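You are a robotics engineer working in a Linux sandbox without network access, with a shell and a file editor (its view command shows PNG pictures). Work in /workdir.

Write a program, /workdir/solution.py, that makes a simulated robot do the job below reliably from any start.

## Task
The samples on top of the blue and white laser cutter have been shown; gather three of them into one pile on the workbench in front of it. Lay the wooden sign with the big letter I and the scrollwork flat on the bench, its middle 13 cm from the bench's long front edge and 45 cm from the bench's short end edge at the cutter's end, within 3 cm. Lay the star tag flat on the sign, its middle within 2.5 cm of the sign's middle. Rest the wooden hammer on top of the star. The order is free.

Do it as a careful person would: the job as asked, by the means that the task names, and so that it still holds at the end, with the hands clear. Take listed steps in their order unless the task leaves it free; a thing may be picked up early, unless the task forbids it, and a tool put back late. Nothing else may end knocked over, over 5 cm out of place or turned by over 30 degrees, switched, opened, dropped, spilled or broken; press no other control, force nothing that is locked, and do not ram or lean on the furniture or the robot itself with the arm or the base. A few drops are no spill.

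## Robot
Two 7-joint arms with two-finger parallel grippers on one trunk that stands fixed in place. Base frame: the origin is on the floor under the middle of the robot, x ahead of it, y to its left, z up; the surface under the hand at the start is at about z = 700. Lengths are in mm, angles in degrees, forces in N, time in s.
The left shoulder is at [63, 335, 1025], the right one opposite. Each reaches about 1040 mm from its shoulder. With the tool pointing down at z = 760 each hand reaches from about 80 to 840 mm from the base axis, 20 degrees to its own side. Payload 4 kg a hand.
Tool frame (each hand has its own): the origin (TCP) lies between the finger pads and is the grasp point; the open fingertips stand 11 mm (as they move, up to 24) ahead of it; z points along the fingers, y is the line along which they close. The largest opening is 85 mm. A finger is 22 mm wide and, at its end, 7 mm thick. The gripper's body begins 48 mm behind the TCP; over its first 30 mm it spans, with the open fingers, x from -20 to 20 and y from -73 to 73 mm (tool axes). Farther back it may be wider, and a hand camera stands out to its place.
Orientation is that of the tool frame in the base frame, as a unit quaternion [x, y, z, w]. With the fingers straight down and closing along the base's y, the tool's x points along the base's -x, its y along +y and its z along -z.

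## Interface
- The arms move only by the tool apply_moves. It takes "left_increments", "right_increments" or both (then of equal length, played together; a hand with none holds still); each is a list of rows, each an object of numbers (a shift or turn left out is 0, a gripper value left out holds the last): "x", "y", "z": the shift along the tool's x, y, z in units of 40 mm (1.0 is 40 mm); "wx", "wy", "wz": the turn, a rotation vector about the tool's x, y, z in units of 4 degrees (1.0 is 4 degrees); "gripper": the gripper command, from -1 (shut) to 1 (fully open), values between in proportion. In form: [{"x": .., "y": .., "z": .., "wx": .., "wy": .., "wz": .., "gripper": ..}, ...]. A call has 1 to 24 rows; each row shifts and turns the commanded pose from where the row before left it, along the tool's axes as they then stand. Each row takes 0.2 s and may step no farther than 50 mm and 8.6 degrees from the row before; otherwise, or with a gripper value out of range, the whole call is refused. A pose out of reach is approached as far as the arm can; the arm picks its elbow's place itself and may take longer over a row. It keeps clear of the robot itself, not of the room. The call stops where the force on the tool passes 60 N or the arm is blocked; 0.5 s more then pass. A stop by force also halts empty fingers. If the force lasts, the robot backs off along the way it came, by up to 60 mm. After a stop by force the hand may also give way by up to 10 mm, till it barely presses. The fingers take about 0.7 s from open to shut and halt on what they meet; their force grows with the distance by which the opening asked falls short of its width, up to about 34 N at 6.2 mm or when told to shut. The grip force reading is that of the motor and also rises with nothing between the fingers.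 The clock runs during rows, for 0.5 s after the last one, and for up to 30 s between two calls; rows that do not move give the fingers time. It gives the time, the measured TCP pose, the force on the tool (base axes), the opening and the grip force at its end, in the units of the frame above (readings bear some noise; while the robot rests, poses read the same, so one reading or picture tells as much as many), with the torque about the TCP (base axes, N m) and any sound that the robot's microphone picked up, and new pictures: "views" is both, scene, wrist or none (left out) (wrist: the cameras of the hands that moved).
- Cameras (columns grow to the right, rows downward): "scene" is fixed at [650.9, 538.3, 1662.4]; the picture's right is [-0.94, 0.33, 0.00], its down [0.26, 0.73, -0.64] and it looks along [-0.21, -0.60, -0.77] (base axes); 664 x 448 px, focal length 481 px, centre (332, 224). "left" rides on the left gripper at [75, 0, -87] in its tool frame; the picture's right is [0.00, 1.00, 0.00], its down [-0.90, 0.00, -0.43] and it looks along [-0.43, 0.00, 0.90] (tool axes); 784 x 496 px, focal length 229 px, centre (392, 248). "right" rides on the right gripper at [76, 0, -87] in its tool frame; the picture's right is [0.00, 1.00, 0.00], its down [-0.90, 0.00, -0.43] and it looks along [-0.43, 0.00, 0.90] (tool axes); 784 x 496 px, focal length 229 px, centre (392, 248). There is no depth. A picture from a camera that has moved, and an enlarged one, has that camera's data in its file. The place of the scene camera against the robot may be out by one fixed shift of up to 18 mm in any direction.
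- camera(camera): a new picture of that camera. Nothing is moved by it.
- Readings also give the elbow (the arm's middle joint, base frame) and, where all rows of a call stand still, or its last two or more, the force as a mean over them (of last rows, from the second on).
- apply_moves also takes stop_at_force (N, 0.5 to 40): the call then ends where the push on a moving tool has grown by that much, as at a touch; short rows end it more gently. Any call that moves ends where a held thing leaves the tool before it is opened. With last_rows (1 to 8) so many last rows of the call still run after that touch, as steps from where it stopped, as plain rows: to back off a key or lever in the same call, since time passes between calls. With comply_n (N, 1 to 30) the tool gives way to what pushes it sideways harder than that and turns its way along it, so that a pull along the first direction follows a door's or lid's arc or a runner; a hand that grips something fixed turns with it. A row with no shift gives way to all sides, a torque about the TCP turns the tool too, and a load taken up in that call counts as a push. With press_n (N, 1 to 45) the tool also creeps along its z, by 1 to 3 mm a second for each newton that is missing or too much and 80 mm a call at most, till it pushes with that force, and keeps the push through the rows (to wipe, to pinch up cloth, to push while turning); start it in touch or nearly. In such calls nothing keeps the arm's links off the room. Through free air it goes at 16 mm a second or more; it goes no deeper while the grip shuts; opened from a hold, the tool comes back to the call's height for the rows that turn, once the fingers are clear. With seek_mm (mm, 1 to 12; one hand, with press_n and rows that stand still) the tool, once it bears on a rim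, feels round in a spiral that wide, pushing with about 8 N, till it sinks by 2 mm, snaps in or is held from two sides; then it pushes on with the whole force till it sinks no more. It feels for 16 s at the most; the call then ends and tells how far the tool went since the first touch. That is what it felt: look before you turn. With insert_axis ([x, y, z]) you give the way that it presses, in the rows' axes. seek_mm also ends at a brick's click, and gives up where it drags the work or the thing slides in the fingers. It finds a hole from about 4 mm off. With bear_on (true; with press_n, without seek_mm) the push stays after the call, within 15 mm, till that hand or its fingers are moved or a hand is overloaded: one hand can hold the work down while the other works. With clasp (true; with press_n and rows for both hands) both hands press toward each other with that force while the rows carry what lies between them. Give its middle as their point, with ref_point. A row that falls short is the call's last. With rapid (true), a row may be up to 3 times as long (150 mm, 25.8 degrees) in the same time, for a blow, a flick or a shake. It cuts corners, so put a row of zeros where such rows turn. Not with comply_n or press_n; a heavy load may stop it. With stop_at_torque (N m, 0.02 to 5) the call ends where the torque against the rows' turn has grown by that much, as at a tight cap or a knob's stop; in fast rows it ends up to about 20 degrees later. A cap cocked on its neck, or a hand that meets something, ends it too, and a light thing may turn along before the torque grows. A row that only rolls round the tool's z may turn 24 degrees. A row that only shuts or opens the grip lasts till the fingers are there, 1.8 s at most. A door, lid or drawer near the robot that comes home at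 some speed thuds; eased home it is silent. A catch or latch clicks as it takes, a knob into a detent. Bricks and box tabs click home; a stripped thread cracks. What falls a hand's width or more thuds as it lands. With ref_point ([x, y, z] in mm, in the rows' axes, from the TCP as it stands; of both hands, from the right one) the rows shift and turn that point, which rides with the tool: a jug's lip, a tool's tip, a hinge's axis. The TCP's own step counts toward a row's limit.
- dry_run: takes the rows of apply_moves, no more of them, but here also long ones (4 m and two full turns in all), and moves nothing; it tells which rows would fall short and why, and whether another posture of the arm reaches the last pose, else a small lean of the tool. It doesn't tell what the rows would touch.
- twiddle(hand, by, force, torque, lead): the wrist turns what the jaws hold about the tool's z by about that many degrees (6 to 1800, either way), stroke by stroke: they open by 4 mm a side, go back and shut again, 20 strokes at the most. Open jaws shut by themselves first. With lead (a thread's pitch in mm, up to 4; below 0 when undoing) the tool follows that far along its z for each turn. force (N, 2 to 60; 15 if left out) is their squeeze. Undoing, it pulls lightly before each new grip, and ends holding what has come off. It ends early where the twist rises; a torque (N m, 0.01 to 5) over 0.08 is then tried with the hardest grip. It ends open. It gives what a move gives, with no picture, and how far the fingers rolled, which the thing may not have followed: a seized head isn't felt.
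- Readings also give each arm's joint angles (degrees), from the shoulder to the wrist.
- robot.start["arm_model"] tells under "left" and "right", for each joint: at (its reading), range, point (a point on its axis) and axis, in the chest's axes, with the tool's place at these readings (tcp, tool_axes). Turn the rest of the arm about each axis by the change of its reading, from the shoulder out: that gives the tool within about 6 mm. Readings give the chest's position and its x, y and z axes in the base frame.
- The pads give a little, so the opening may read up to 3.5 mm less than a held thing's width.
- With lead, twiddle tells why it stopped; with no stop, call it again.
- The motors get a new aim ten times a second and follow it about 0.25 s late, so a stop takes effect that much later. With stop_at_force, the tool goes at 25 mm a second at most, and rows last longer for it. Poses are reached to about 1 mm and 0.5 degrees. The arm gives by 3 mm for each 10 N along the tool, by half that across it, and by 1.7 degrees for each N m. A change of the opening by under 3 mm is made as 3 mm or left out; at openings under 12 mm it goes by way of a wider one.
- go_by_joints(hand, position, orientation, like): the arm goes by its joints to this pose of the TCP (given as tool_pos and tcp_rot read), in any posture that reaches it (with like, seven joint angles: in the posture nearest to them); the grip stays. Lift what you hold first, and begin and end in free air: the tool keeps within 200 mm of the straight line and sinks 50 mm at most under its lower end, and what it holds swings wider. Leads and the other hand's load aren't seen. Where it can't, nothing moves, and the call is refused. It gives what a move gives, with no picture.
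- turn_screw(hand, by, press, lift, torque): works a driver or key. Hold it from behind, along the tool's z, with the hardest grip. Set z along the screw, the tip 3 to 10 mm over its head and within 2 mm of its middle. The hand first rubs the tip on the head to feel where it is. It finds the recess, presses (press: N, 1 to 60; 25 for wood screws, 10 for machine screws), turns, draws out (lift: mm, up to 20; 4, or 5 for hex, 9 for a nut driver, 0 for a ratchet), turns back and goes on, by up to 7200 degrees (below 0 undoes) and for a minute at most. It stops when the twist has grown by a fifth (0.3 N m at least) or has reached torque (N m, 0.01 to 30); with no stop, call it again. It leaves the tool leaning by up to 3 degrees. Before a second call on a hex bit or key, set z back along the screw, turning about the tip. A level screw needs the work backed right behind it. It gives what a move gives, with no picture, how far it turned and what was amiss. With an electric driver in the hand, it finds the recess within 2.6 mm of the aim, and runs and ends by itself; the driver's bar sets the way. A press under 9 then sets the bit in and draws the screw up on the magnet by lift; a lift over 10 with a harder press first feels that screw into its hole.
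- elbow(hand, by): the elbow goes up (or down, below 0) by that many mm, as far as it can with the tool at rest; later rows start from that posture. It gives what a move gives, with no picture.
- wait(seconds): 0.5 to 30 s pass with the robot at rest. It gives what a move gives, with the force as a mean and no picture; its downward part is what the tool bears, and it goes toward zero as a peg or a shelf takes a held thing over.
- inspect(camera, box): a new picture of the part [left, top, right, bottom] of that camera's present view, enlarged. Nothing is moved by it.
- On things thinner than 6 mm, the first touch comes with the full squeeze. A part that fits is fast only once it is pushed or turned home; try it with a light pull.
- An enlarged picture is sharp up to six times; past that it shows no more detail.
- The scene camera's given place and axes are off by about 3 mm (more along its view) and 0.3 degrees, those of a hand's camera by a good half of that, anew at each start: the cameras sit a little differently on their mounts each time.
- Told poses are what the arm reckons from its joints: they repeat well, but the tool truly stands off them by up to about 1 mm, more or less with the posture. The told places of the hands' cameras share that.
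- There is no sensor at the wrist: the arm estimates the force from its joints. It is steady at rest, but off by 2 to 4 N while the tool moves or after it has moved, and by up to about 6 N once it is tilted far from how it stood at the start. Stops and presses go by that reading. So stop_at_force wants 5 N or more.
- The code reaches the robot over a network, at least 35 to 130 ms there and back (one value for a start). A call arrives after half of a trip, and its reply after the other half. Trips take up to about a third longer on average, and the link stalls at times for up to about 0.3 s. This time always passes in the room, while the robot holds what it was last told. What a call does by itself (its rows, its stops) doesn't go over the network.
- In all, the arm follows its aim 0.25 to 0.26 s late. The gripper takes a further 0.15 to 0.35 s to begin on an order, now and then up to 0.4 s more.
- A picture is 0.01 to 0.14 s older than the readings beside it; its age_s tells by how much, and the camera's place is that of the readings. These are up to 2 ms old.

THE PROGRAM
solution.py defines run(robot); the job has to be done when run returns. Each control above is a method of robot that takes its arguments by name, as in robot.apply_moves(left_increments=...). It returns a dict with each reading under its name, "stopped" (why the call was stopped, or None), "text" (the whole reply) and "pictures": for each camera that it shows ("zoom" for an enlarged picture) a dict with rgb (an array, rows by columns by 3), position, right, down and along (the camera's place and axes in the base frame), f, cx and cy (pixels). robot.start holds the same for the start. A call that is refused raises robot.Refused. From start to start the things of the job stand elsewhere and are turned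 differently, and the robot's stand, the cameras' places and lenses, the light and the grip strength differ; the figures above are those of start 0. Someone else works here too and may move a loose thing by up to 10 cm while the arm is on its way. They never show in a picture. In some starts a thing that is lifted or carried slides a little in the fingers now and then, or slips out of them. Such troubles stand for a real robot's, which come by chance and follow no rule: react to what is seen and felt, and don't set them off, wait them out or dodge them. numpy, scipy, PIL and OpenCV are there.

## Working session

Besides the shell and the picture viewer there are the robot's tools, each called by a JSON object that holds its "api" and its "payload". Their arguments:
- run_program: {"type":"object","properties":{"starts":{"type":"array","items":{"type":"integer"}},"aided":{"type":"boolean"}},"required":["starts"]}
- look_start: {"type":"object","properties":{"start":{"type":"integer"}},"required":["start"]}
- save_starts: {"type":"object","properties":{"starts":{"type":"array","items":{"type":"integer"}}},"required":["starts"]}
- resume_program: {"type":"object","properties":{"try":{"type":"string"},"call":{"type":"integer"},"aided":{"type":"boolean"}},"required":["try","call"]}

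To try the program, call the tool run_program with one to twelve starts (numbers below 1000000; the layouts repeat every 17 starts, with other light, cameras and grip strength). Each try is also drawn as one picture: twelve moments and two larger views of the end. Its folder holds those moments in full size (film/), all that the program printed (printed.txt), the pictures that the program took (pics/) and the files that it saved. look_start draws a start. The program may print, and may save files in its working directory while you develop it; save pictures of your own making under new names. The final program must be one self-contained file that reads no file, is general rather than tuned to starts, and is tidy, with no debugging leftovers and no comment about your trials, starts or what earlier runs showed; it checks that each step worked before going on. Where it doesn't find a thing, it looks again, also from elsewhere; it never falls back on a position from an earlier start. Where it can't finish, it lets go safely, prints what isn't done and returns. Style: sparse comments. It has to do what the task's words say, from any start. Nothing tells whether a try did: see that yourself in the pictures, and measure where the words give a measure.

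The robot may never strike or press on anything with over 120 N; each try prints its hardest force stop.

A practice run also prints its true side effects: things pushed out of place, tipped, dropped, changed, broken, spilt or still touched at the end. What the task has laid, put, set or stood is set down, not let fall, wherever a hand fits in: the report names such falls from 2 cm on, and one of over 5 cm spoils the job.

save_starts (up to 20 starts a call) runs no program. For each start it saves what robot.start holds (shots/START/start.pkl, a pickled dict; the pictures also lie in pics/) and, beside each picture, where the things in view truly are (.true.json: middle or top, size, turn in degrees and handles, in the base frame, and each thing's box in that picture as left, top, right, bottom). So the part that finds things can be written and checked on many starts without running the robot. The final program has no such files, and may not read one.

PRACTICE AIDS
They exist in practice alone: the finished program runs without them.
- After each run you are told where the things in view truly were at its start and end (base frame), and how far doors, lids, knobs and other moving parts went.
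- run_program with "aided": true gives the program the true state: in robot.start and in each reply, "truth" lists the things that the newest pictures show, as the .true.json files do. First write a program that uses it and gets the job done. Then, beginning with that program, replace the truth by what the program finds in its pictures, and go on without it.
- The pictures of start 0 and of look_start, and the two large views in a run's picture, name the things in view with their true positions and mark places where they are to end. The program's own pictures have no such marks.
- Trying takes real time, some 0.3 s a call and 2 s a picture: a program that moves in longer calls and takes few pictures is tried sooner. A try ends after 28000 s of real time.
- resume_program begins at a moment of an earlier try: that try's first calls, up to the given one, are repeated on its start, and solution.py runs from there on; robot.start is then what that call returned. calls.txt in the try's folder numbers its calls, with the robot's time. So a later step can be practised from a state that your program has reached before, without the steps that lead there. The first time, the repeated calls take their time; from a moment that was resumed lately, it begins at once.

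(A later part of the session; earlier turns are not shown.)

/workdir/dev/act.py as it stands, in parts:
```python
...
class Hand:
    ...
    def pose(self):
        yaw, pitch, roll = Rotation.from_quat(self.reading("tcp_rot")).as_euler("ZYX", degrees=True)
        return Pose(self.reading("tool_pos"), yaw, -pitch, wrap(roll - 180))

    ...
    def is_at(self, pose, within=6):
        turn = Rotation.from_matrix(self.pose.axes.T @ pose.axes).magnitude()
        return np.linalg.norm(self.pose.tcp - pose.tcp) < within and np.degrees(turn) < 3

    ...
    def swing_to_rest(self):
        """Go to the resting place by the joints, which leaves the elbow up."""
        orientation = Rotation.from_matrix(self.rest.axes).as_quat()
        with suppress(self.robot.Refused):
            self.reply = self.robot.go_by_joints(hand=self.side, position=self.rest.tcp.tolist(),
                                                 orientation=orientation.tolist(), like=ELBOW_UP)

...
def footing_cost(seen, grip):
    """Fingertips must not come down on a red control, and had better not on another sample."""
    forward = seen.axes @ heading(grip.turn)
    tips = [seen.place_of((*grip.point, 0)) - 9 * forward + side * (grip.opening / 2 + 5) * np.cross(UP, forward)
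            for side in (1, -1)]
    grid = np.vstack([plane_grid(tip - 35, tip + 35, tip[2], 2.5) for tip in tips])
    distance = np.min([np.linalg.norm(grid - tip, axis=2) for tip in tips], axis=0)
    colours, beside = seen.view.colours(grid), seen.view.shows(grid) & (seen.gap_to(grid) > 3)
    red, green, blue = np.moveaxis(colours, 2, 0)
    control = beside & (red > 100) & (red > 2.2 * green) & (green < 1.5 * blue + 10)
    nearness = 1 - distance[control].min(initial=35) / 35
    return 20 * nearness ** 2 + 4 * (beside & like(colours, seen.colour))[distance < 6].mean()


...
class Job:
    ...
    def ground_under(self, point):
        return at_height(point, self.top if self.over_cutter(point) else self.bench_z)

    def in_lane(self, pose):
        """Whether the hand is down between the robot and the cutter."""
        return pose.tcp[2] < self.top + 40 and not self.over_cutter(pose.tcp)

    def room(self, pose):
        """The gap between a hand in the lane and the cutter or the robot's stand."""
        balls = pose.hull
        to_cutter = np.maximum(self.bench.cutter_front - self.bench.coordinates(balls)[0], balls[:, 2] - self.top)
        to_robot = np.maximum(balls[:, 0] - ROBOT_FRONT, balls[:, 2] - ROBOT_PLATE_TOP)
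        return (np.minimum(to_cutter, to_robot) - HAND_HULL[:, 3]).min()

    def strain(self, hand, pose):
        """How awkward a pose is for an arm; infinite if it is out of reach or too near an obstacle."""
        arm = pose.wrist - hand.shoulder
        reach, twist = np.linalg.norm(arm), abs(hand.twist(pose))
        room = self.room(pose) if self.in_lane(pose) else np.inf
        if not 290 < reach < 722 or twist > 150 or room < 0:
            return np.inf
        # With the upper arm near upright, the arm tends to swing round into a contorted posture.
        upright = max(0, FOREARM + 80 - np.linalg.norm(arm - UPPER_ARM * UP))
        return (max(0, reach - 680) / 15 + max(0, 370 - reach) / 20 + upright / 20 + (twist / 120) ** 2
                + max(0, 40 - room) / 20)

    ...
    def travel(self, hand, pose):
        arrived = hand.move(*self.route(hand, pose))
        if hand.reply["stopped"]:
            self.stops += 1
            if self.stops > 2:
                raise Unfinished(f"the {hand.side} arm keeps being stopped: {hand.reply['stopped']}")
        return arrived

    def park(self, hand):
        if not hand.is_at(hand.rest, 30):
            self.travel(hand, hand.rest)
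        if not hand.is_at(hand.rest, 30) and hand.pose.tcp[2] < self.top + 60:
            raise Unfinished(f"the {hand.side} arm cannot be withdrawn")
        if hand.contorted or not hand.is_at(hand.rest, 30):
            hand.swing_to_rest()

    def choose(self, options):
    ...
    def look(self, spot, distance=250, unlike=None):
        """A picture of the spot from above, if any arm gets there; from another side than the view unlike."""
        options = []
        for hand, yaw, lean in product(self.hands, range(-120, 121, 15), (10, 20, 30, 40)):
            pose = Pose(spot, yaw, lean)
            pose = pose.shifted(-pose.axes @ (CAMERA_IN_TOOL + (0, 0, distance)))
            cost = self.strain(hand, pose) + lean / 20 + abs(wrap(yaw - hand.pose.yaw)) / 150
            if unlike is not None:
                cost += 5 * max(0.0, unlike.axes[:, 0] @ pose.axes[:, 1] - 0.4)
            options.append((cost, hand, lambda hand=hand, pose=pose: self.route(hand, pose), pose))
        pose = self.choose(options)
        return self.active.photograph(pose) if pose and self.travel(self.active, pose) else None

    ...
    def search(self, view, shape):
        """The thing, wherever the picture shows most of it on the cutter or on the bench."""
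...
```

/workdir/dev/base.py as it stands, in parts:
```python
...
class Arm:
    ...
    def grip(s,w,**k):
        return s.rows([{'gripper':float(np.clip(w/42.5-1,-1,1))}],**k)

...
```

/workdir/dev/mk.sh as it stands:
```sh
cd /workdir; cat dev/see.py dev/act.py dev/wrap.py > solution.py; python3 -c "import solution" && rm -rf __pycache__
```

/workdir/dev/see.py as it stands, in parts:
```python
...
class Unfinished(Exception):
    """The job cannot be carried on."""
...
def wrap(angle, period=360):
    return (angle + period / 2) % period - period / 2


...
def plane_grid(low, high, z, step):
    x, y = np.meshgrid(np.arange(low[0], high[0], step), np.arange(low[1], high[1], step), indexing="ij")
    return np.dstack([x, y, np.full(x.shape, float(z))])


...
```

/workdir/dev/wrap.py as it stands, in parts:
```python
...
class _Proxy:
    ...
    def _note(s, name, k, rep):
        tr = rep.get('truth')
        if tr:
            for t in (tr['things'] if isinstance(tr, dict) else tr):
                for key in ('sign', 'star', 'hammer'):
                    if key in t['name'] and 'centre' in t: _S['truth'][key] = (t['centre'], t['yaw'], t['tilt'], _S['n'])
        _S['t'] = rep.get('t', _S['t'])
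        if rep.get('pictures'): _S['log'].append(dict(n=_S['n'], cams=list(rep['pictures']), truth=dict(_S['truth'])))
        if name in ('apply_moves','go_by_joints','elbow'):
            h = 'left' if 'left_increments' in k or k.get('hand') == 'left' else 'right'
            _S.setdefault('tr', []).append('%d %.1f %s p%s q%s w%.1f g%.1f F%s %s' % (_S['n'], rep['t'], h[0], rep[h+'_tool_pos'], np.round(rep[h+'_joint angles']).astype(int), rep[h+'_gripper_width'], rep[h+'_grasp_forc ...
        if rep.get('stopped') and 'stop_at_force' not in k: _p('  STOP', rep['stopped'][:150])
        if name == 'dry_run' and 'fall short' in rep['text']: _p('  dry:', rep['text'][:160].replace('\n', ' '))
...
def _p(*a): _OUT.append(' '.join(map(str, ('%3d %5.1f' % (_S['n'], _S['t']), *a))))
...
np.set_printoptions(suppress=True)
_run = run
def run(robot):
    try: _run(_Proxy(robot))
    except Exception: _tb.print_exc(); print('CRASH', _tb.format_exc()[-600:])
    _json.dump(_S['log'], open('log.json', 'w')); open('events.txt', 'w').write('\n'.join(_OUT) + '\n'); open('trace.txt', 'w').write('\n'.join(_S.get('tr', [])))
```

```bash
cd /workdir && grep -v -e ' search ' runs/012_start19/events.txt | cut -c1-200; cat runs/012_start19/trace.txt | cut -c1-190
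```

```text
  1   7.0 swing_to_rest right q [-24.  27.   3.  66.  -2.  88.  27.]
  2  13.7 swing_to_rest left q [-23.  27.   4.  65.  -2.  88.  27.]
  5  18.3 look [683. 175. 950.] left yaw 0 lean 10
  8  21.5 look [682. -85. 950.] left yaw -15 lean 20
  8  21.5 measure_room top 951.0 goal [310.9  46.  701. ] front 341 bare 232 mounts [array([-0.9, -0.6,  1.5]), array([ 1.3, -1.4,  1.3])]
  9  21.5 plan sign left turn 0 lean 25 roll 0 pickyaw -0 placeyaw 36 target [310.9  46.  704. ] away [-0.1  1. ]
 12  32.3 recognise sign [670.4  -0.8 953.7] yaw -0.1 f1 q 0.68/0.76 T [669.0, -1.0, 951.0] -90.0 0 d [ 0.6 -0.2 -0.6]
 19  42.7 pick True p [717.8   0.8 976.6] w 27.7 g 28.7 F [1.8 0.5 3. ] off [0.6 0.8 0.5]
 22  50.6 carry True p [349.7  73.8 742. ] w 27.7 g 28.7 F [ 2.2  0.3 -0.4]
 25  55.2 put_down True p [348.4  73.3 727.5] w 27.7 g 28.8 F [1.3 0.  0.2] off [ 0.1 -0.8  1.2]
 32  67.2 look [311.  46. 701.] left yaw -120 lean 10
 32  67.2 recognise sign [312.   44.  703.8] yaw 37.1 f1 q 0.80/1.00 T [311.0, 44.0, 701.0] -53.0 0 d [ 1.1 -2.  -0.2]
 35  74.0 plan star left turn 288 lean 35 roll 0 pickyaw -77 placeyaw -120 target [312.  44. 707.] away [-0.8 -0.6]
 38  83.7 recognise star [ 595.3 -271.1  953.5] yaw -5.5 f1 q 0.67/0.95 T [601.0, -274.0, 951.0] -90.0 0 d [-0.1 -2.1 -0.7]
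 45  92.7 pick True p [ 591.9 -253.9  967.2] w 81.5 g 29.1 F [3.5 0.1 3.3] off [ 0.5 -0.3  1.4]
 48  96.9   STOP stopped in row 5 (left hand): the held thing left the tool; the commanded pose is now the measured one
 48  96.9 carry False p [ 512.7 -166.9 1016.1] w 70.8 g 0.1 F [ 0.9  0.  -1.6]
 54 110.1   STOP stopped in row 23 (left hand): the force on the tool passed its limit at 90 N (the readings are from after the stop); the commanded pose is now the me
 54 110.1 look [ 513. -167.  701.] left yaw -106 lean 10
 59 121.0 look [ 671. -205.  951.] left yaw -45 lean 20
1 7.0 r p[514.7, -545.0, 1080.0] q[-24  27   3  66  -2  88  27] w85.1 g0.0 F[0.6, 1.1, -0.3] 
2 13.7 l p[515.6, 545.4, 1079.8] q[-23  27   4  65  -2  88  27] w85.1 g0.0 F[0.3, -0.3, -0.6] 
4 17.3 l p[567.8, 175.0, 1166.2] q[ 17  24  -3  55   5  92 -20] w85.1 g0.0 F[0.8, -0.2, -1.1] 
5 18.3 l p[568.5, 175.8, 1166.2] q[ 17  24  -3  54   5  92 -19] w85.1 g0.1 F[1.2, -0.3, -1.0] 
7 20.5 l p[536.2, -46.2, 1143.8] q[ 39  29  -7  54  13  80 -30] w85.1 g0.0 F[2.4, -0.9, -0.4] 
8 21.5 l p[535.9, -45.7, 1143.8] q[ 39  29  -7  54  13  80 -30] w85.1 g0.0 F[1.5, -1.0, -1.0] 
10 29.5 l p[651.2, 0.7, 1037.4] q[ 34  37  -3  60  18  63 -41] w85.1 g0.0 F[2.3, 1.2, 0.0] 
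11 31.3 l p[649.5, 0.5, 1007.4] q[ 35  38  -2  65  19  58 -43] w85.1 g0.0 F[1.5, -0.6, -0.5] 
12 32.3 l p[649.9, 0.1, 1008.2] q[ 34  38  -2  64  18  58 -43] w85.1 g0.1 F[1.8, -1.0, -1.8] 
13 34.3 l p[649.9, 0.1, 1008.4] q[ 34  38  -2  64  18  58 -43] w40.0 g0.1 F[1.8, -0.9, -1.8] 
14 35.6 l p[716.8, -0.2, 1000.5] q[ 31  47  -3  49  17  63 -37] w40.0 g0.1 F[1.5, 0.5, -1.3] 
15 36.7 l p[717.1, -0.5, 989.1] q[ 31  48  -3  50  17  62 -37] w40.0 g0.1 F[1.1, -0.1, -1.4] 
16 37.5 l p[717.5, 0.1, 987.8] q[ 31  47  -2  51  17  61 -38] w40.0 g0.0 F[1.4, -0.5, -1.2] 
17 40.0 l p[717.5, 0.1, 975.6] q[ 31  48  -2  51  17  61 -38] w40.0 g0.3 F[0.8, 0.3, -0.1] stopped in row 10 (left hand): the force on the tool changed by as much as was asked; the 
18 40.8 l p[717.5, 0.1, 975.5] q[ 31  48  -2  51  17  60 -38] w40.0 g0.6 F[1.1, 0.2, 1.6] 
19 42.7 l p[717.8, 0.8, 976.6] q[ 31  48  -2  52  17  60 -38] w27.7 g28.7 F[1.8, 0.5, 3.0] 
20 43.7 l p[716.6, 6.1, 976.8] q[ 30  47  -3  53  17  60 -37] w27.7 g28.7 F[0.3, -0.9, -0.3] 
21 45.4 l p[716.7, 6.2, 1026.7] q[ 30  46  -3  45  16  68 -35] w27.7 g29.3 F[1.7, -1.0, -0.7] 
22 50.6 l p[349.7, 73.8, 742.0] q[  73   45   17  120   35   23 -130] w27.7 g28.7 F[2.2, 0.3, -0.4] 
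23 51.4 l p[348.0, 73.3, 744.6] q[  73   45   17  120   36   23 -130] w27.7 g29.3 F[1.7, 1.0, -1.0] 
24 54.5 l p[348.4, 73.4, 726.4] q[  74   48   18  120   36   20 -131] w27.7 g28.9 F[0.9, 0.1, 0.5] stopped in row 12 (left hand): the force on the tool changed by as much as was asked; the 
25 55.2 l p[348.4, 73.3, 727.5] q[  74   48   18  120   36   20 -131] w27.7 g28.8 F[1.3, 0.0, 0.2] 
26 56.5 l p[348.5, 73.3, 727.5] q[  74   48   18  120   35   21 -131] w40.3 g0.1 F[1.1, 0.1, 0.3] 
27 57.7 l p[347.8, 73.7, 757.0] q[  73   43   16  120   34   25 -129] w40.0 g0.0 F[0.9, 0.8, -0.4] 
28 59.3 l p[348.1, 73.6, 757.3] q[  73   43   16  120   34   25 -128] w85.1 g0.1 F[1.0, 0.7, -0.1] 
30 64.8 l p[358.7, 122.2, 828.4] q[-19  45 -65 124  52  38  16] w85.1 g0.1 F[1.5, 0.4, -1.8] 
31 66.2 l p[360.2, 131.2, 829.0] q[-20  52 -72 119  53  52  40] w85.1 g0.0 F[-0.1, 0.6, -1.5] 
32 67.2 l p[360.4, 131.3, 829.1] q[-20  52 -72 119  53  51  40] w85.1 g0.1 F[0.3, 0.7, -1.7] 
33 73.2 l p[509.1, 523.2, 1076.4] q[-52  34 -56  68  28  92   8] w85.1 g0.1 F[1.5, 0.4, 0.4] 
34 74.0 l p[515.0, 544.6, 1080.3] q[-52  35 -54  64  28  92   5] w85.1 g0.0 F[0.6, 2.0, -0.8] 
36 80.1 l p[592.7, -247.7, 1029.5] q[ 23  61 -65  40  42  64  19] w85.1 g0.1 F[2.5, 1.3, -0.7] 
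37 82.7 l p[589.6, -250.6, 996.2] q[ 22  62 -64  45  42  60  18] w85.1 g0.0 F[2.6, -0.8, -1.9] 
38 83.7 l p[591.6, -249.9, 996.9] q[ 22  62 -64  44  42  60  19] w85.1 g0.1 F[2.1, -1.0, -2.1] 
39 84.6 l p[591.7, -249.8, 997.4] q[ 22  62 -64  44  42  60  19] w85.1 g0.0 F[2.3, -1.1, -2.2] 
40 85.4 l p[591.4, -253.3, 990.4] q[ 22  63 -64  45  42  60  19] w85.1 g0.0 F[2.9, -1.1, -2.4] 
41 86.5 l p[591.1, -253.0, 978.2] q[ 22  64 -65  46  45  58  18] w85.1 g0.0 F[3.0, -0.2, -1.6] 
42 87.3 l p[591.9, -254.3, 978.4] q[ 22  64 -65  46  44  58  18] w85.1 g0.0 F[2.9, 0.3, -1.2] 
43 90.0 l p[591.0, -253.6, 965.7] q[ 21  64 -65  48  45  56  17] w85.1 g0.0 F[2.0, 0.4, -0.1] stopped in row 10 (left hand): the force on the tool changed by as much as was asked; the 
44 90.8 l p[592.0, -254.3, 965.7] q[ 21  64 -64  48  45  56  17] w85.1 g0.1 F[3.0, -0.2, 1.4] 
45 92.7 l p[591.9, -253.9, 967.2] q[ 21  64 -64  48  44  56  17] w81.5 g29.1 F[3.5, 0.1, 3.3] 
46 93.7 l p[586.6, -257.7, 967.1] q[ 22  64 -64  48  45  56  17] w81.5 g28.5 F[2.4, 1.0, 0.5] 
47 95.5 l p[585.8, -257.7, 1014.7] q[ 24  62 -65  42  42  63  19] w81.5 g29.4 F[-0.7, -0.1, -2.7] 
48 96.9 l p[512.7, -166.9, 1016.1] q[  6  56 -74  69  39  57  24] w70.8 g0.1 F[0.9, 0.0, -1.6] stopped in row 5 (left hand): the held thing left the tool; the commanded pose is now the 
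49 97.9 l p[512.8, -167.7, 1016.3] q[  6  56 -74  69  39  57  24] w85.1 g0.1 F[1.1, 0.1, -1.8] 
50 99.2 l p[512.6, -167.3, 1046.3] q[  7  54 -75  65  37  61  25] w85.1 g0.0 F[1.2, 0.3, -2.5] 
51 100.0 l p[512.5, -167.1, 1045.9] q[  7  54 -75  65  37  61  25] w85.1 g0.0 F[1.2, 0.3, -2.4] 
52 104.9 l p[515.2, 546.0, 1079.3] q[-53  37 -58  64  30  94   4] w85.1 g0.1 F[-0.1, 0.8, -1.8] 
54 110.1 l p[550.3, -75.3, 954.1] q[ 10  56 -68  64  50  76  39] w84.0 g0.0 F[-1.9, 2.2, 1.5] stopped in row 23 (left hand): the force on the tool passed its limit at 90 N (the reading
55 114.7 l p[516.2, 547.1, 1073.3] q[-52  38 -56  62  30  95   4] w85.1 g0.0 F[0.5, 0.0, 0.2] 
56 115.5 l p[515.2, 544.9, 1079.7] q[-52  36 -56  64  30  94   4] w85.1 g0.1 F[1.2, -0.2, -1.3] 
58 120.0 l p[579.2, -114.1, 1087.3] q[ 22  47 -56  45  44  82 -13] w85.1 g0.0 F[1.4, 0.7, -0.8] 
59 121.0 l p[579.4, -113.4, 1088.3] q[ 21  47 -57  45  43  82 -13] w85.1 g0.1 F[1.1, 0.5, -1.0] 
```

View /workdir/runs/012_start19/film.png

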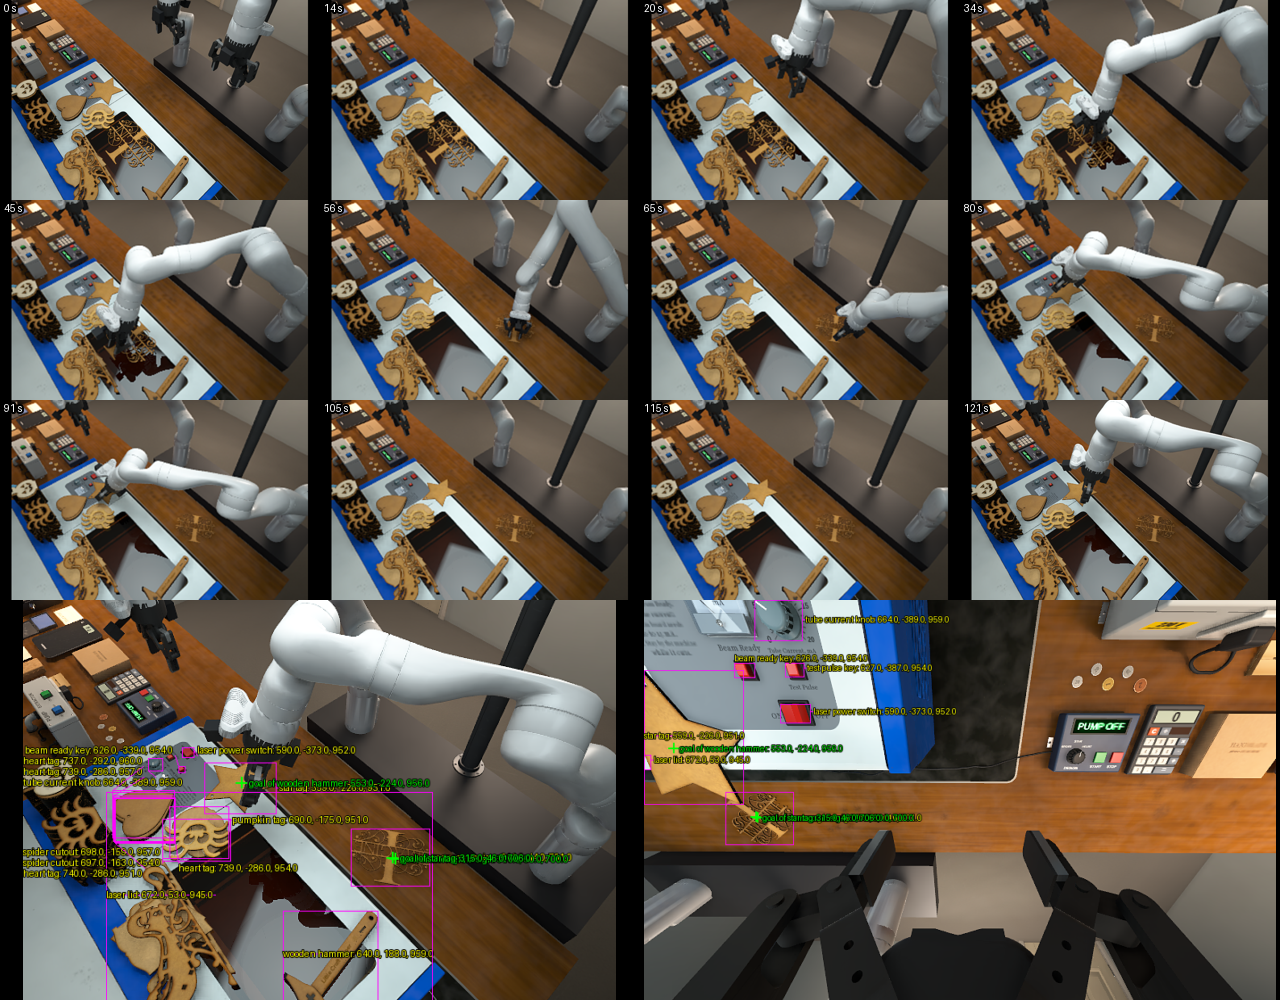

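```bash
cd /workdir && python3 - <<'EOF'
s=open('dev/act.py').read()
def rep(a,b,cnt=1):
    global s
    assert s.count(a)>=1,a
    s=s.replace(a,b,cnt)
rep('''    grid = np.vstack([plane_grid(tip - 35, tip + 35, tip[2], 2.5) for tip in tips])
''','''    grid = plane_grid(np.min(tips, axis=0) - 35, np.max(tips, axis=0) + 35, seen.middle[2], 2.5)
''')
rep('''self.room(pose) if self.in_lane(pose) else np.inf''','''self.room(pose) if pose.tcp[2] < self.top + 40 else np.inf''')
rep('''        """The gap between a hand in the lane and the cutter or the robot's stand."""''','''        """The gap between the hand and the cutter or the robot's stand."""''')
rep('''            options.append((cost, hand, lambda hand=hand''','''            if pose.tcp[2] > self.ground_under(pose.tcp)[2] + 60:
                options.append((cost, hand, lambda hand=hand''')
rep('''abs(wrap(yaw - hand.pose.yaw)) / 150''','''abs(wrap(yaw - hand.pose.yaw)) / 90''')
rep('''        if not hand.is_at(hand.rest, 30):
            self.travel(hand, hand.rest)
        if not hand.is_at(hand.rest, 30) and hand.pose.tcp[2] < self.top + 60:
            raise Unfinished(f"the {hand.side} arm cannot be withdrawn")
        if hand.contorted or not hand.is_at(hand.rest, 30):
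            hand.swing_to_rest()
''','''        if hand.is_at(hand.rest) and not hand.contorted:
            return
        if not self.travel(hand, hand.rest) and hand.pose.tcp[2] < self.top + 60:
            raise Unfinished(f"the {hand.side} arm cannot be withdrawn")
        hand.swing_to_rest()
''')
open('dev/act.py','w').write(s)
s=open('dev/wrap.py').read()
rep('''if key in t['name'] and 'centre' in t:''','''if t['name'] in ('monogram sign', 'star tag', 'wooden hammer') and key in t['name']:''')
rep("_run = run","""_choose = Job.choose
def _ch(j, options):
    best = {}
    for o in options:
        if o[0] < best.get(o[1].side, (1e9,))[0]: best[o[1].side] = o
    _p('  options', [(k, round(float(o[0]), 1), (o[3].grip.turn, o[3].lean) if isinstance(o[3], Plan) else (o[3].yaw, o[3].lean)) for k, o in best.items()])
    return _choose(j, options)
Job.choose = _ch
_run = run""")
rep("_tb.print_exc(); print('CRASH', _tb.format_exc()[-600:])","print('CRASH', _tb.format_exc()[-500:])")
open('dev/wrap.py','w').write(s)
EOF
sh dev/mk.sh
```

```text
(no output)
```

{"api": "run_program", "payload": {"starts": [19,21,23,24], "aided": true}}

```text
start 19: the program ran to its end; ended at 165 s after 86 calls; force stops 0; side effects: none; picture: runs/013_start19/film.png
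truly, at the start (base frame, mm): monogram sign middle [669.0, -1.0, 951.0], turned -90.0 degrees; bench front top [310.0, -670.0, 700.0], turned -90.0 degrees; star tag middle [601.0, -274.0, 951.0], turned -90.0 degrees; wooden hammer middle [640.0, 188.0, 959.0], turned 11.0 degrees; laser power switch middle [590.0, -373.0, 952.0], turned to 11.0 degrees (shut -11.0, open 11.0); beam ready key middle [626.0, -339.0, 954.0], slid to -0.0 (shut 0.0, open 3.0); pumpkin tag middle [690.0, -175.0, 951.0], turned -90.0 degrees; laser lid middle [672.0, 53.0, 945.0], turned to -0.0 degrees (shut 0.0, open 100.0); spider cutout middle [698.0, -159.0, 957.0], turned -36.0 degrees; spider cutout middle [697.0, -163.0, 954.0], turned -38.0 degrees; test pulse key middle [627.0, -387.0, 954.0], slid to -0.0 (shut 0.0, open 3.0)
truly, at the end (base frame, mm): monogram sign middle [311.0, 44.0, 701.0], turned -53.0 degrees; bench front top [310.0, -670.0, 700.0], turned -90.0 degrees; star tag middle [314.0, 39.0, 704.0], turned -132.0 degrees; wooden hammer middle [293.0, 42.0, 715.0], turned -12.0 degrees; laser power switch middle [590.0, -373.0, 952.0], turned to 11.0 degrees (shut -11.0, open 11.0); test pulse key middle [627.0, -387.0, 954.0], slid to -0.0 (shut 0.0, open 3.0); tube current knob middle [664.0, -389.0, 959.0], turned to 81.0 degrees (shut 0.0, open 270.0); beam ready key middle [626.0, -339.0, 954.0], slid to -0.0 (shut 0.0, open 3.0); plywood pumpkin face middle [855.0, -405.0, 1041.0], turned -99.0 degrees; heart tag middle [737.0, -292.0, 960.0], turned -90.0 degrees; pumpkin face cutout middle [856.0, -403.0, 1030.0], turned -98.0 degrees; pumpkin face cutout middle [856.0, -399.0, 1038.0], turned -98.0 degrees; pumpkin face cutout middle [856.0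, -403.0, 1027.0], turned -97.0 degrees; pumpkin face cutout middle [856.0, -399.0, 1036.0], turned -98.0 degrees; pumpkin face cutout middle [856.0, -403.0, 1024.0], turned -98.0 degrees; pumpkin face cutout middle [856.0, -402.0, 1021.0], turned -98.0 degrees
truly, parts that move: laser power switch turns from -11 (shut) to 11 (open) degrees: 11 at the start, 11 to 11 on the way, 11 at the end; beam ready key slides from 0 (shut) to 3 (open) mm: -0 at the start, -0 to -0 on the way, -0 at the end; laser lid turns from 0 (shut) to 100 (open) degrees: -0 at the start, -0 to -0 on the way, -0 at the end; test pulse key slides from 0 (shut) to 3 (open) mm: -0 at the start, -0 to -0 on the way, -0 at the end; tube current knob turns from 0 (shut) to 270 (open) degrees: 81 at the start, 81 to 81 on the way, 81 at the end
The pile is complete.

start 21: the program ran to its end; ended at 155 s after 85 calls; force stops 0; side effects: none; picture: runs/013_start21/film.png
truly, at the start (base frame, mm): monogram sign middle [719.0, 49.0, 951.0], turned -90.0 degrees; bench front top [360.0, -620.0, 700.0], turned -90.0 degrees; star tag middle [651.0, -224.0, 951.0], turned -90.0 degrees; wooden hammer middle [657.0, 253.0, 959.0], turned 39.0 degrees; laser power switch middle [640.0, -323.0, 952.0], turned to 11.0 degrees (shut -11.0, open 11.0); beam ready key middle [677.0, -289.0, 954.0], slid to -0.0 (shut 0.0, open 3.0)
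truly, at the end (base frame, mm): monogram sign middle [360.0, 91.0, 701.0], turned -51.0 degrees; bench front top [360.0, -620.0, 700.0], turned -90.0 degrees; star tag middle [364.0, 100.0, 704.0], turned 0.0 degrees; wooden hammer middle [344.0, 90.0, 715.0], turned -24.0 degrees; laser power switch middle [640.0, -323.0, 952.0], turned to 11.0 degrees (shut -11.0, open 11.0); test pulse key middle [677.0, -337.0, 954.0], slid to -0.0 (shut 0.0, open 3.0); tube current knob middle [715.0, -339.0, 959.0], turned to 81.0 degrees (shut 0.0, open 270.0); beam ready key middle [677.0, -289.0, 954.0], slid to -0.0 (shut 0.0, open 3.0); design dial middle [550.0, -760.0, 749.0], turned to 50.0 degrees (shut 0.0, open 100.0); console lead middle [517.0, -385.0, 703.0]; plywood pumpkin face middle [905.0, -355.0, 1041.0], turned -99.0 degrees; heart tag middle [787.0, -242.0, 960.0], turned -90.0 degrees; pumpkin face cutout middle [906.0, -353.0, 1030.0], turned -98.0 degrees; pumpkin face cutout middle [906.0, -353.0, 1027.0], turned -97.0 degrees; pumpkin face cutout middle [906.0, -349.0, 1038.0], turned -98.0 degrees; pumpkin face cutout middle [906.0, -353.0, 1024.0], turned -98.0 degrees
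truly, parts that move: laser power switch turns from -11 (shut) to 11 (open) degrees: 11 at the start, 11 to 11 on the way, 11 at the end; beam ready key slides from 0 (shut) to 3 (open) mm: -0 at the start, -0 to -0 on the way, -0 at the end; test pulse key slides from 0 (shut) to 3 (open) mm: -0 at the start, -0 to -0 on the way, -0 at the end; tube current knob turns from 0 (shut) to 270 (open) degrees: 81 at the start, 81 to 81 on the way, 81 at the end; design dial turns from 0 (shut) to 100 (open) degrees: 50 at the start, 50 to 50 on the way, 50 at the end; laser lid turns from 0 (shut) to 100 (open) degrees: -0 at the start, -0 to -0 on the way, -0 at the end
The pile is complete.

start 23: the program ran to its end; ended at 151 s after 82 calls; force stops 0; side effects: none; picture: runs/013_start23/film.png
truly, at the start (base frame, mm): monogram sign middle [719.0, 99.0, 951.0], turned -90.0 degrees; bench front top [360.0, -570.0, 700.0], turned -90.0 degrees; star tag middle [651.0, -174.0, 951.0], turned -90.0 degrees; wooden hammer middle [706.0, 308.0, 959.0], turned -46.0 degrees; laser lid middle [722.0, 153.0, 945.0], turned to -0.0 degrees (shut 0.0, open 100.0); laser power switch middle [640.0, -273.0, 952.0], turned to 11.0 degrees (shut -11.0, open 11.0); beam ready key middle [677.0, -239.0, 954.0], slid to -0.0 (shut 0.0, open 3.0); test pulse key middle [677.0, -287.0, 954.0], slid to -0.0 (shut 0.0, open 3.0); spare lead middle [536.0, 200.0, 703.0]; board scrap middle [533.0, 184.0, 701.0], turned -90.0 degrees
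truly, at the end (base frame, mm): monogram sign middle [362.0, 144.0, 701.0], turned -28.0 degrees; bench front top [360.0, -570.0, 700.0], turned -90.0 degrees; star tag middle [366.0, 137.0, 704.0], turned -132.0 degrees; wooden hammer middle [361.0, 126.0, 715.0], turned 61.0 degrees; laser power switch middle [640.0, -273.0, 952.0], turned to 11.0 degrees (shut -11.0, open 11.0); test pulse key middle [677.0, -287.0, 954.0], slid to -0.0 (shut 0.0, open 3.0); tube current knob middle [715.0, -289.0, 959.0], turned to 81.0 degrees (shut 0.0, open 270.0); beam ready key middle [677.0, -239.0, 954.0], slid to -0.0 (shut 0.0, open 3.0); design dial middle [550.0, -710.0, 749.0], turned to 50.0 degrees (shut 0.0, open 100.0); start key middle [548.0, -767.0, 740.0], slid to -0.0 (shut 0.0, open 3.0); stop key middle [548.0, -805.0, 740.0], slid to -0.0 (shut 0.0, open 3.0); console lead middle [517.0, -335.0, 703.0]; coin middle [700.0, -695.0, 701.0], turned -90.0 degrees
truly, parts that move: laser lid turns from 0 (shut) to 100 (open) degrees: -0 at the start, -0 to -0 on the way, -0 at the end; laser power switch turns from -11 (shut) to 11 (open) degrees: 11 at the start, 11 to 11 on the way, 11 at the end; beam ready key slides from 0 (shut) to 3 (open) mm: -0 at the start, -0 to -0 on the way, -0 at the end; test pulse key slides from 0 (shut) to 3 (open) mm: -0 at the start, -0 to -0 on the way, -0 at the end; tube current knob turns from 0 (shut) to 270 (open) degrees: 81 at the start, 81 to 81 on the way, 81 at the end; design dial turns from 0 (shut) to 100 (open) degrees: 50 at the start, 50 to 50 on the way, 50 at the end; start key slides from 0 (shut) to 3 (open) mm: -0 at the start, -0 to -0 on the way, -0 at the end; stop key slides from 0 (shut) to 3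 (open) mm: -0 at the start, -0 to -0 on the way, -0 at the end
The pile is complete.

start 24: the program ran to its end; ended at 161 s after 84 calls; force stops 0; side effects: none; picture: runs/013_start24/film.png
truly, at the start (base frame, mm): monogram sign middle [719.0, 49.0, 951.0], turned -90.0 degrees; bench front top [360.0, -620.0, 700.0], turned -90.0 degrees; star tag middle [651.0, -223.0, 951.0], turned -90.0 degrees; wooden hammer middle [676.0, 260.0, 959.0], turned 91.0 degrees; laser power switch middle [640.0, -323.0, 952.0], turned to 11.0 degrees (shut -11.0, open 11.0); beam ready key middle [677.0, -289.0, 954.0], slid to -0.0 (shut 0.0, open 3.0); pumpkin tag middle [740.0, -125.0, 951.0], turned -90.0 degrees; test pulse key middle [677.0, -337.0, 954.0], slid to -0.0 (shut 0.0, open 3.0); spider cutout middle [748.0, -109.0, 957.0], turned -35.0 degrees; spider cutout middle [747.0, -112.0, 954.0], turned -38.0 degrees
truly, at the end (base frame, mm): monogram sign middle [362.0, 91.0, 701.0], turned -50.0 degrees; bench front top [360.0, -620.0, 700.0], turned -90.0 degrees; star tag middle [364.0, 99.0, 704.0], turned 0.0 degrees; wooden hammer middle [377.0, 80.0, 715.0], turned 121.0 degrees; laser power switch middle [640.0, -323.0, 952.0], turned to 11.0 degrees (shut -11.0, open 11.0); test pulse key middle [677.0, -337.0, 954.0], slid to -0.0 (shut 0.0, open 3.0); tube current knob middle [715.0, -339.0, 959.0], turned to 81.0 degrees (shut 0.0, open 270.0); beam ready key middle [677.0, -289.0, 954.0], slid to -0.0 (shut 0.0, open 3.0); design dial middle [550.0, -760.0, 749.0], turned to 50.0 degrees (shut 0.0, open 100.0); white string middle [539.0, 397.0, 701.0]; console lead middle [517.0, -385.0, 703.0]; plywood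 pumpkin face middle [905.0, -355.0, 1041.0], turned -99.0 degrees; heart tag middle [787.0, -242.0, 960.0], turned -90.0 degrees; pumpkin face cutout middle [906.0, -353.0, 1033.0], turned -98.0 degrees; pumpkin face cutout middle [906.0, -352.0, 1030.0], turned -98.0 degrees; pumpkin face cutout middle [906.0, -349.0, 1038.0], turned -98.0 degrees
truly, parts that move: laser power switch turns from -11 (shut) to 11 (open) degrees: 11 at the start, 11 to 11 on the way, 11 at the end; beam ready key slides from 0 (shut) to 3 (open) mm: -0 at the start, -0 to -0 on the way, -0 at the end; test pulse key slides from 0 (shut) to 3 (open) mm: -0 at the start, -0 to -0 on the way, -0 at the end; tube current knob turns from 0 (shut) to 270 (open) degrees: 81 at the start, 81 to 81 on the way, 81 at the end; design dial turns from 0 (shut) to 100 (open) degrees: 50 at the start, 50 to 50 on the way, 50 at the end; laser lid turns from 0 (shut) to 100 (open) degrees: -0 at the start, -0 to -0 on the way, -0 at the end
The pile is complete.
```

```bash
cd /workdir && cat > dev/ev.sh <<'EOF'
for d in "$@"; do echo $d; grep -v -e ' search ' -e ' look ' -e options -e swing_to -e ' carry True' $d/events.txt | cut -c1-150; python3 - $d <<'P'
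import sys,re,numpy as np
q=np.array([[int(x) for x in re.search(r'q\[(.*?)\]',l).group(1).split()] for l in open(sys.argv[1]+'/trace.txt')])
print('   q min',q.min(0),'max',q.max(0))
P
done
EOF
sh dev/ev.sh runs/013_start21 runs/013_start19; grep options runs/013_start21/events.txt
```

```text
runs/013_start21
  8  22.5 measure_room top 951.0 goal [361.2  95.6 701. ] front 347 bare 232 mounts [array([ 1.1, -1.3,  1.5]), array([-2.9,  2.6,  0.5])]
  9  22.5 plan sign left turn 0 lean 25 roll 0 pickyaw 0 placeyaw 36 target [361.2  95.6 704. ] away [-0.1  1. ]
 12  32.8 recognise sign [720.7  49.9 953.4] yaw 0.2 f1 q 0.70/0.75 T [719.0, 49.0, 951.0] -90.0 0 d [ 0.1 -1.4 -0.5]
 19  42.5 pick True p [767.5  51.2 975.9] w 27.5 g 22.1 F [-1.6  0.7  4.6] off [0.  0.4 0.2]
 25  54.5 put_down True p [397.6 123.8 727.2] w 27.2 g 21.9 F [-1.1 -0.8 -0.4] off [-1.   0.1  0.9]
 31  61.7 recognise sign [361.1  92.4 703.9] yaw 38.8 f1 q 0.81/1.00 T [360.0, 91.0, 701.0] -51.0 0 d [-0.1 -3.2 -0.1]
 34  68.7 plan star right turn 0 lean 30 roll 0 pickyaw -5 placeyaw 84 target [361.1  92.4 707. ] away [-0.8 -0.6]
 37  74.3 recognise star [ 642.6 -222.1  953.6] yaw 66.1 f1 q 0.66/0.91 T [651.0, -224.0, 951.0] -90.0 0 d [-4.2 -5.1 -0.5]
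 44  82.5 pick True p [ 626.7 -219.8  965.7] w 81.6 g 22.2 F [-2.  -0.5  5.1] off [0.9 0.5 0. ]
 51  96.3 put_down True p [358.9  75.9 720. ] w 81.6 g 22.1 F [-0.1  0.2 -0.4] off [-0.4  0.3  0.9]
 57 102.6 recognise star [360.3  91.9 706.5] yaw 84.0 f1 q 0.70/1.00 T [364.0, 100.0, 704.0] 0.0 0 d [-0.8 -0.5 -0.5]
 57 102.6 recognise sign [359.6  89.1 703. ] yaw 38.7 f1 q 0.78/1.00 T [360.0, 91.0, 701.0] -51.0 0 d [-1.5 -3.3 -0.9]
 60 110.0 plan hammer left turn 0 lean 0 roll 0 pickyaw 38 placeyaw -24 target [346.6  98.  723. ] away [-0.   0.1]
 63 115.4 recognise hammer [653.3 259.7 966.9] yaw 37.9 f1 q 0.66/1.00 T [657.0, 253.0, 959.0] 39.0 0 d [-2.3  0.5 -0.3]
 70 124.9 pick True p [672.5 275.1 975.8] w 23.1 g 28.5 F [-2.6  0.3 -0.6] off [-0.5  0.1  3.4]
 76 137.3 put_down True p [369.7  87.  732.3] w 23.1 g 28.4 F [-1.9  0.1 -0.8] off [ 0.2 -0.8 -3. ]
 82 146.4 recognise hammer [348.   97.5 722.7] yaw -24.4 f1 q 0.60/1.00 T [344.0, 90.0, 715.0] -24.0 0 d [ 1.4 -0.5 -0.3]
 82 146.4 recognise star [362.1  93.9 706.2] yaw 84.0 f1 q 0.80/1.00 T [364.0, 100.0, 704.0] 0.0 0 d [ 1.8  2.  -0.2]
 82 146.4 recognise sign [361.4  91.3 703.2] yaw 38.8 f1 q 0.76/1.00 T [360.0, 91.0, 701.0] -51.0 0 d [1.7 2.2 0.2]
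   q min [ -35   20  -45   38   -7  -10 -119] max [ 69  54  26 123  33  97  77]
runs/013_start19
  8  23.2 measure_room top 951.0 goal [310.9  46.  701. ] front 341 bare 232 mounts [array([-0.9, -0.6,  1.5]), array([ 1.3, -1.4,  1.3])]
  9  23.2 plan sign left turn 0 lean 25 roll 0 pickyaw -0 placeyaw 36 target [310.9  46.  704. ] away [-0.  1.]
 12  33.4 recognise sign [670.4  -0.6 953.9] yaw -0.1 f1 q 0.69/0.76 T [669.0, -1.0, 951.0] -90.0 0 d [ 0.6  0.1 -0.5]
 19  43.0 pick True p [717.5   0.1 976.7] w 27.7 g 29.3 F [1.  0.3 2.9] off [ 0.3 -0.   0.4]
 25  55.5 put_down True p [347.8  73.1 727.4] w 27.7 g 29.4 F [ 0.8  0.1 -0.9] off [-0.5 -1.   1.1]
 32  67.6 recognise sign [312.   44.6 703.9] yaw 37.1 f1 q 0.80/1.00 T [311.0, 44.0, 701.0] -53.0 0 d [ 1.1 -1.4 -0.1]
 36  77.7 plan star left turn 288 lean 35 roll 0 pickyaw -77 placeyaw -120 target [312.   44.6 707. ] away [-0.8 -0.6]
 39  86.0 recognise star [ 595.5 -271.1  953.6] yaw -5.5 f1 q 0.65/0.95 T [601.0, -274.0, 951.0] -90.0 0 d [ 0.3 -2.5 -0.6]
 46  94.5 pick True p [ 591.7 -253.3  967.4] w 82.0 g 29.1 F [0.9 1.1 2.7] off [0.  0.3 1.6]
 53 108.1 put_down True p [320.4  60.5 720.5] w 82.0 g 29.0 F [ 1.4  0.6 -1.7] off [-0.6  0.4  1.1]
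 59 114.2 recognise star [311.9  45.  706.5] yaw -48.0 f1 q 0.82/1.00 T [314.0, 39.0, 704.0] -132.0 0 d [-0.1  0.4 -0.5]
 59 114.2 recognise sign [312.2  44.2 703.4] yaw 37.0 f1 q 0.79/1.00 T [311.0, 44.0, 701.0] -53.0 0 d [ 0.1 -0.4 -0.5]
 60 114.2 plan hammer left turn 0 lean 0 roll 0 pickyaw 10 placeyaw -12 target [297.3  48.1 723. ] away [-0.  0.]
 64 124.1 recognise hammer [639.5 195.4 967. ] yaw 9.7 f1 q 0.66/1.00 T [640.0, 188.0, 959.0] 11.0 0 d [-1.3  3.2 -0.3]
 71 134.0 pick True p [664.5 199.5 976.4] w 23.2 g 30.1 F [ 0.2  0.  -1.2] off [ 0.3 -0.1  4. ]
 77 145.9 put_down True p [322.3  42.9 738.8] w 23.2 g 29.8 F [ 1.  -0.1 -1.7] off [ 0.6 -0.   3.5]
 83 155.7 recognise hammer [295.9  49.6 722.1] yaw -13.0 f1 q 0.66/1.00 T [293.0, 42.0, 715.0] -12.0 0 d [-1.3  1.5 -0.9]
 83 155.7 recognise star [311.4  44.8 706.2] yaw -48.2 f1 q 0.81/1.00 T [314.0, 39.0, 704.0] -132.0 0 d [-0.5 -0.2 -0.3]
 83 155.7 recognise sign [311.8  44.1 703.1] yaw 37.0 f1 q 0.80/1.00 T [311.0, 44.0, 701.0] -53.0 0 d [-0.3 -0.1 -0.2]
   q min [ -52   24  -72   40   -2   15 -131] max [ 74  62  18 124  53  93  98]
  2  13.8   options [('left', 0.8, (0, 10)), ('right', 1.8, (30, 30))]
  5  18.0   options [('left', 1.2, (-15, 20)), ('right', 1.1, (0, 20))]
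  8  22.5   options [('left', 2.9, (0, 25)), ('right', 4.0, (0, 35))]
 28  58.2   options [('left', 1.7, (45, 10)), ('right', 1.0, (0, 10))]
 31  61.7   options [('left', 3.0, (288, 35)), ('right', 0.6, (0, 30))]
 54  99.4   options [('left', 2.1, (30, 10)), ('right', 0.7, (75, 10))]
 57 102.6   options [('left', 0.5, (0, 0))]
 79 141.2   options [('left', 2.3, (-120, 10)), ('right', 1.4, (75, 10))]
```

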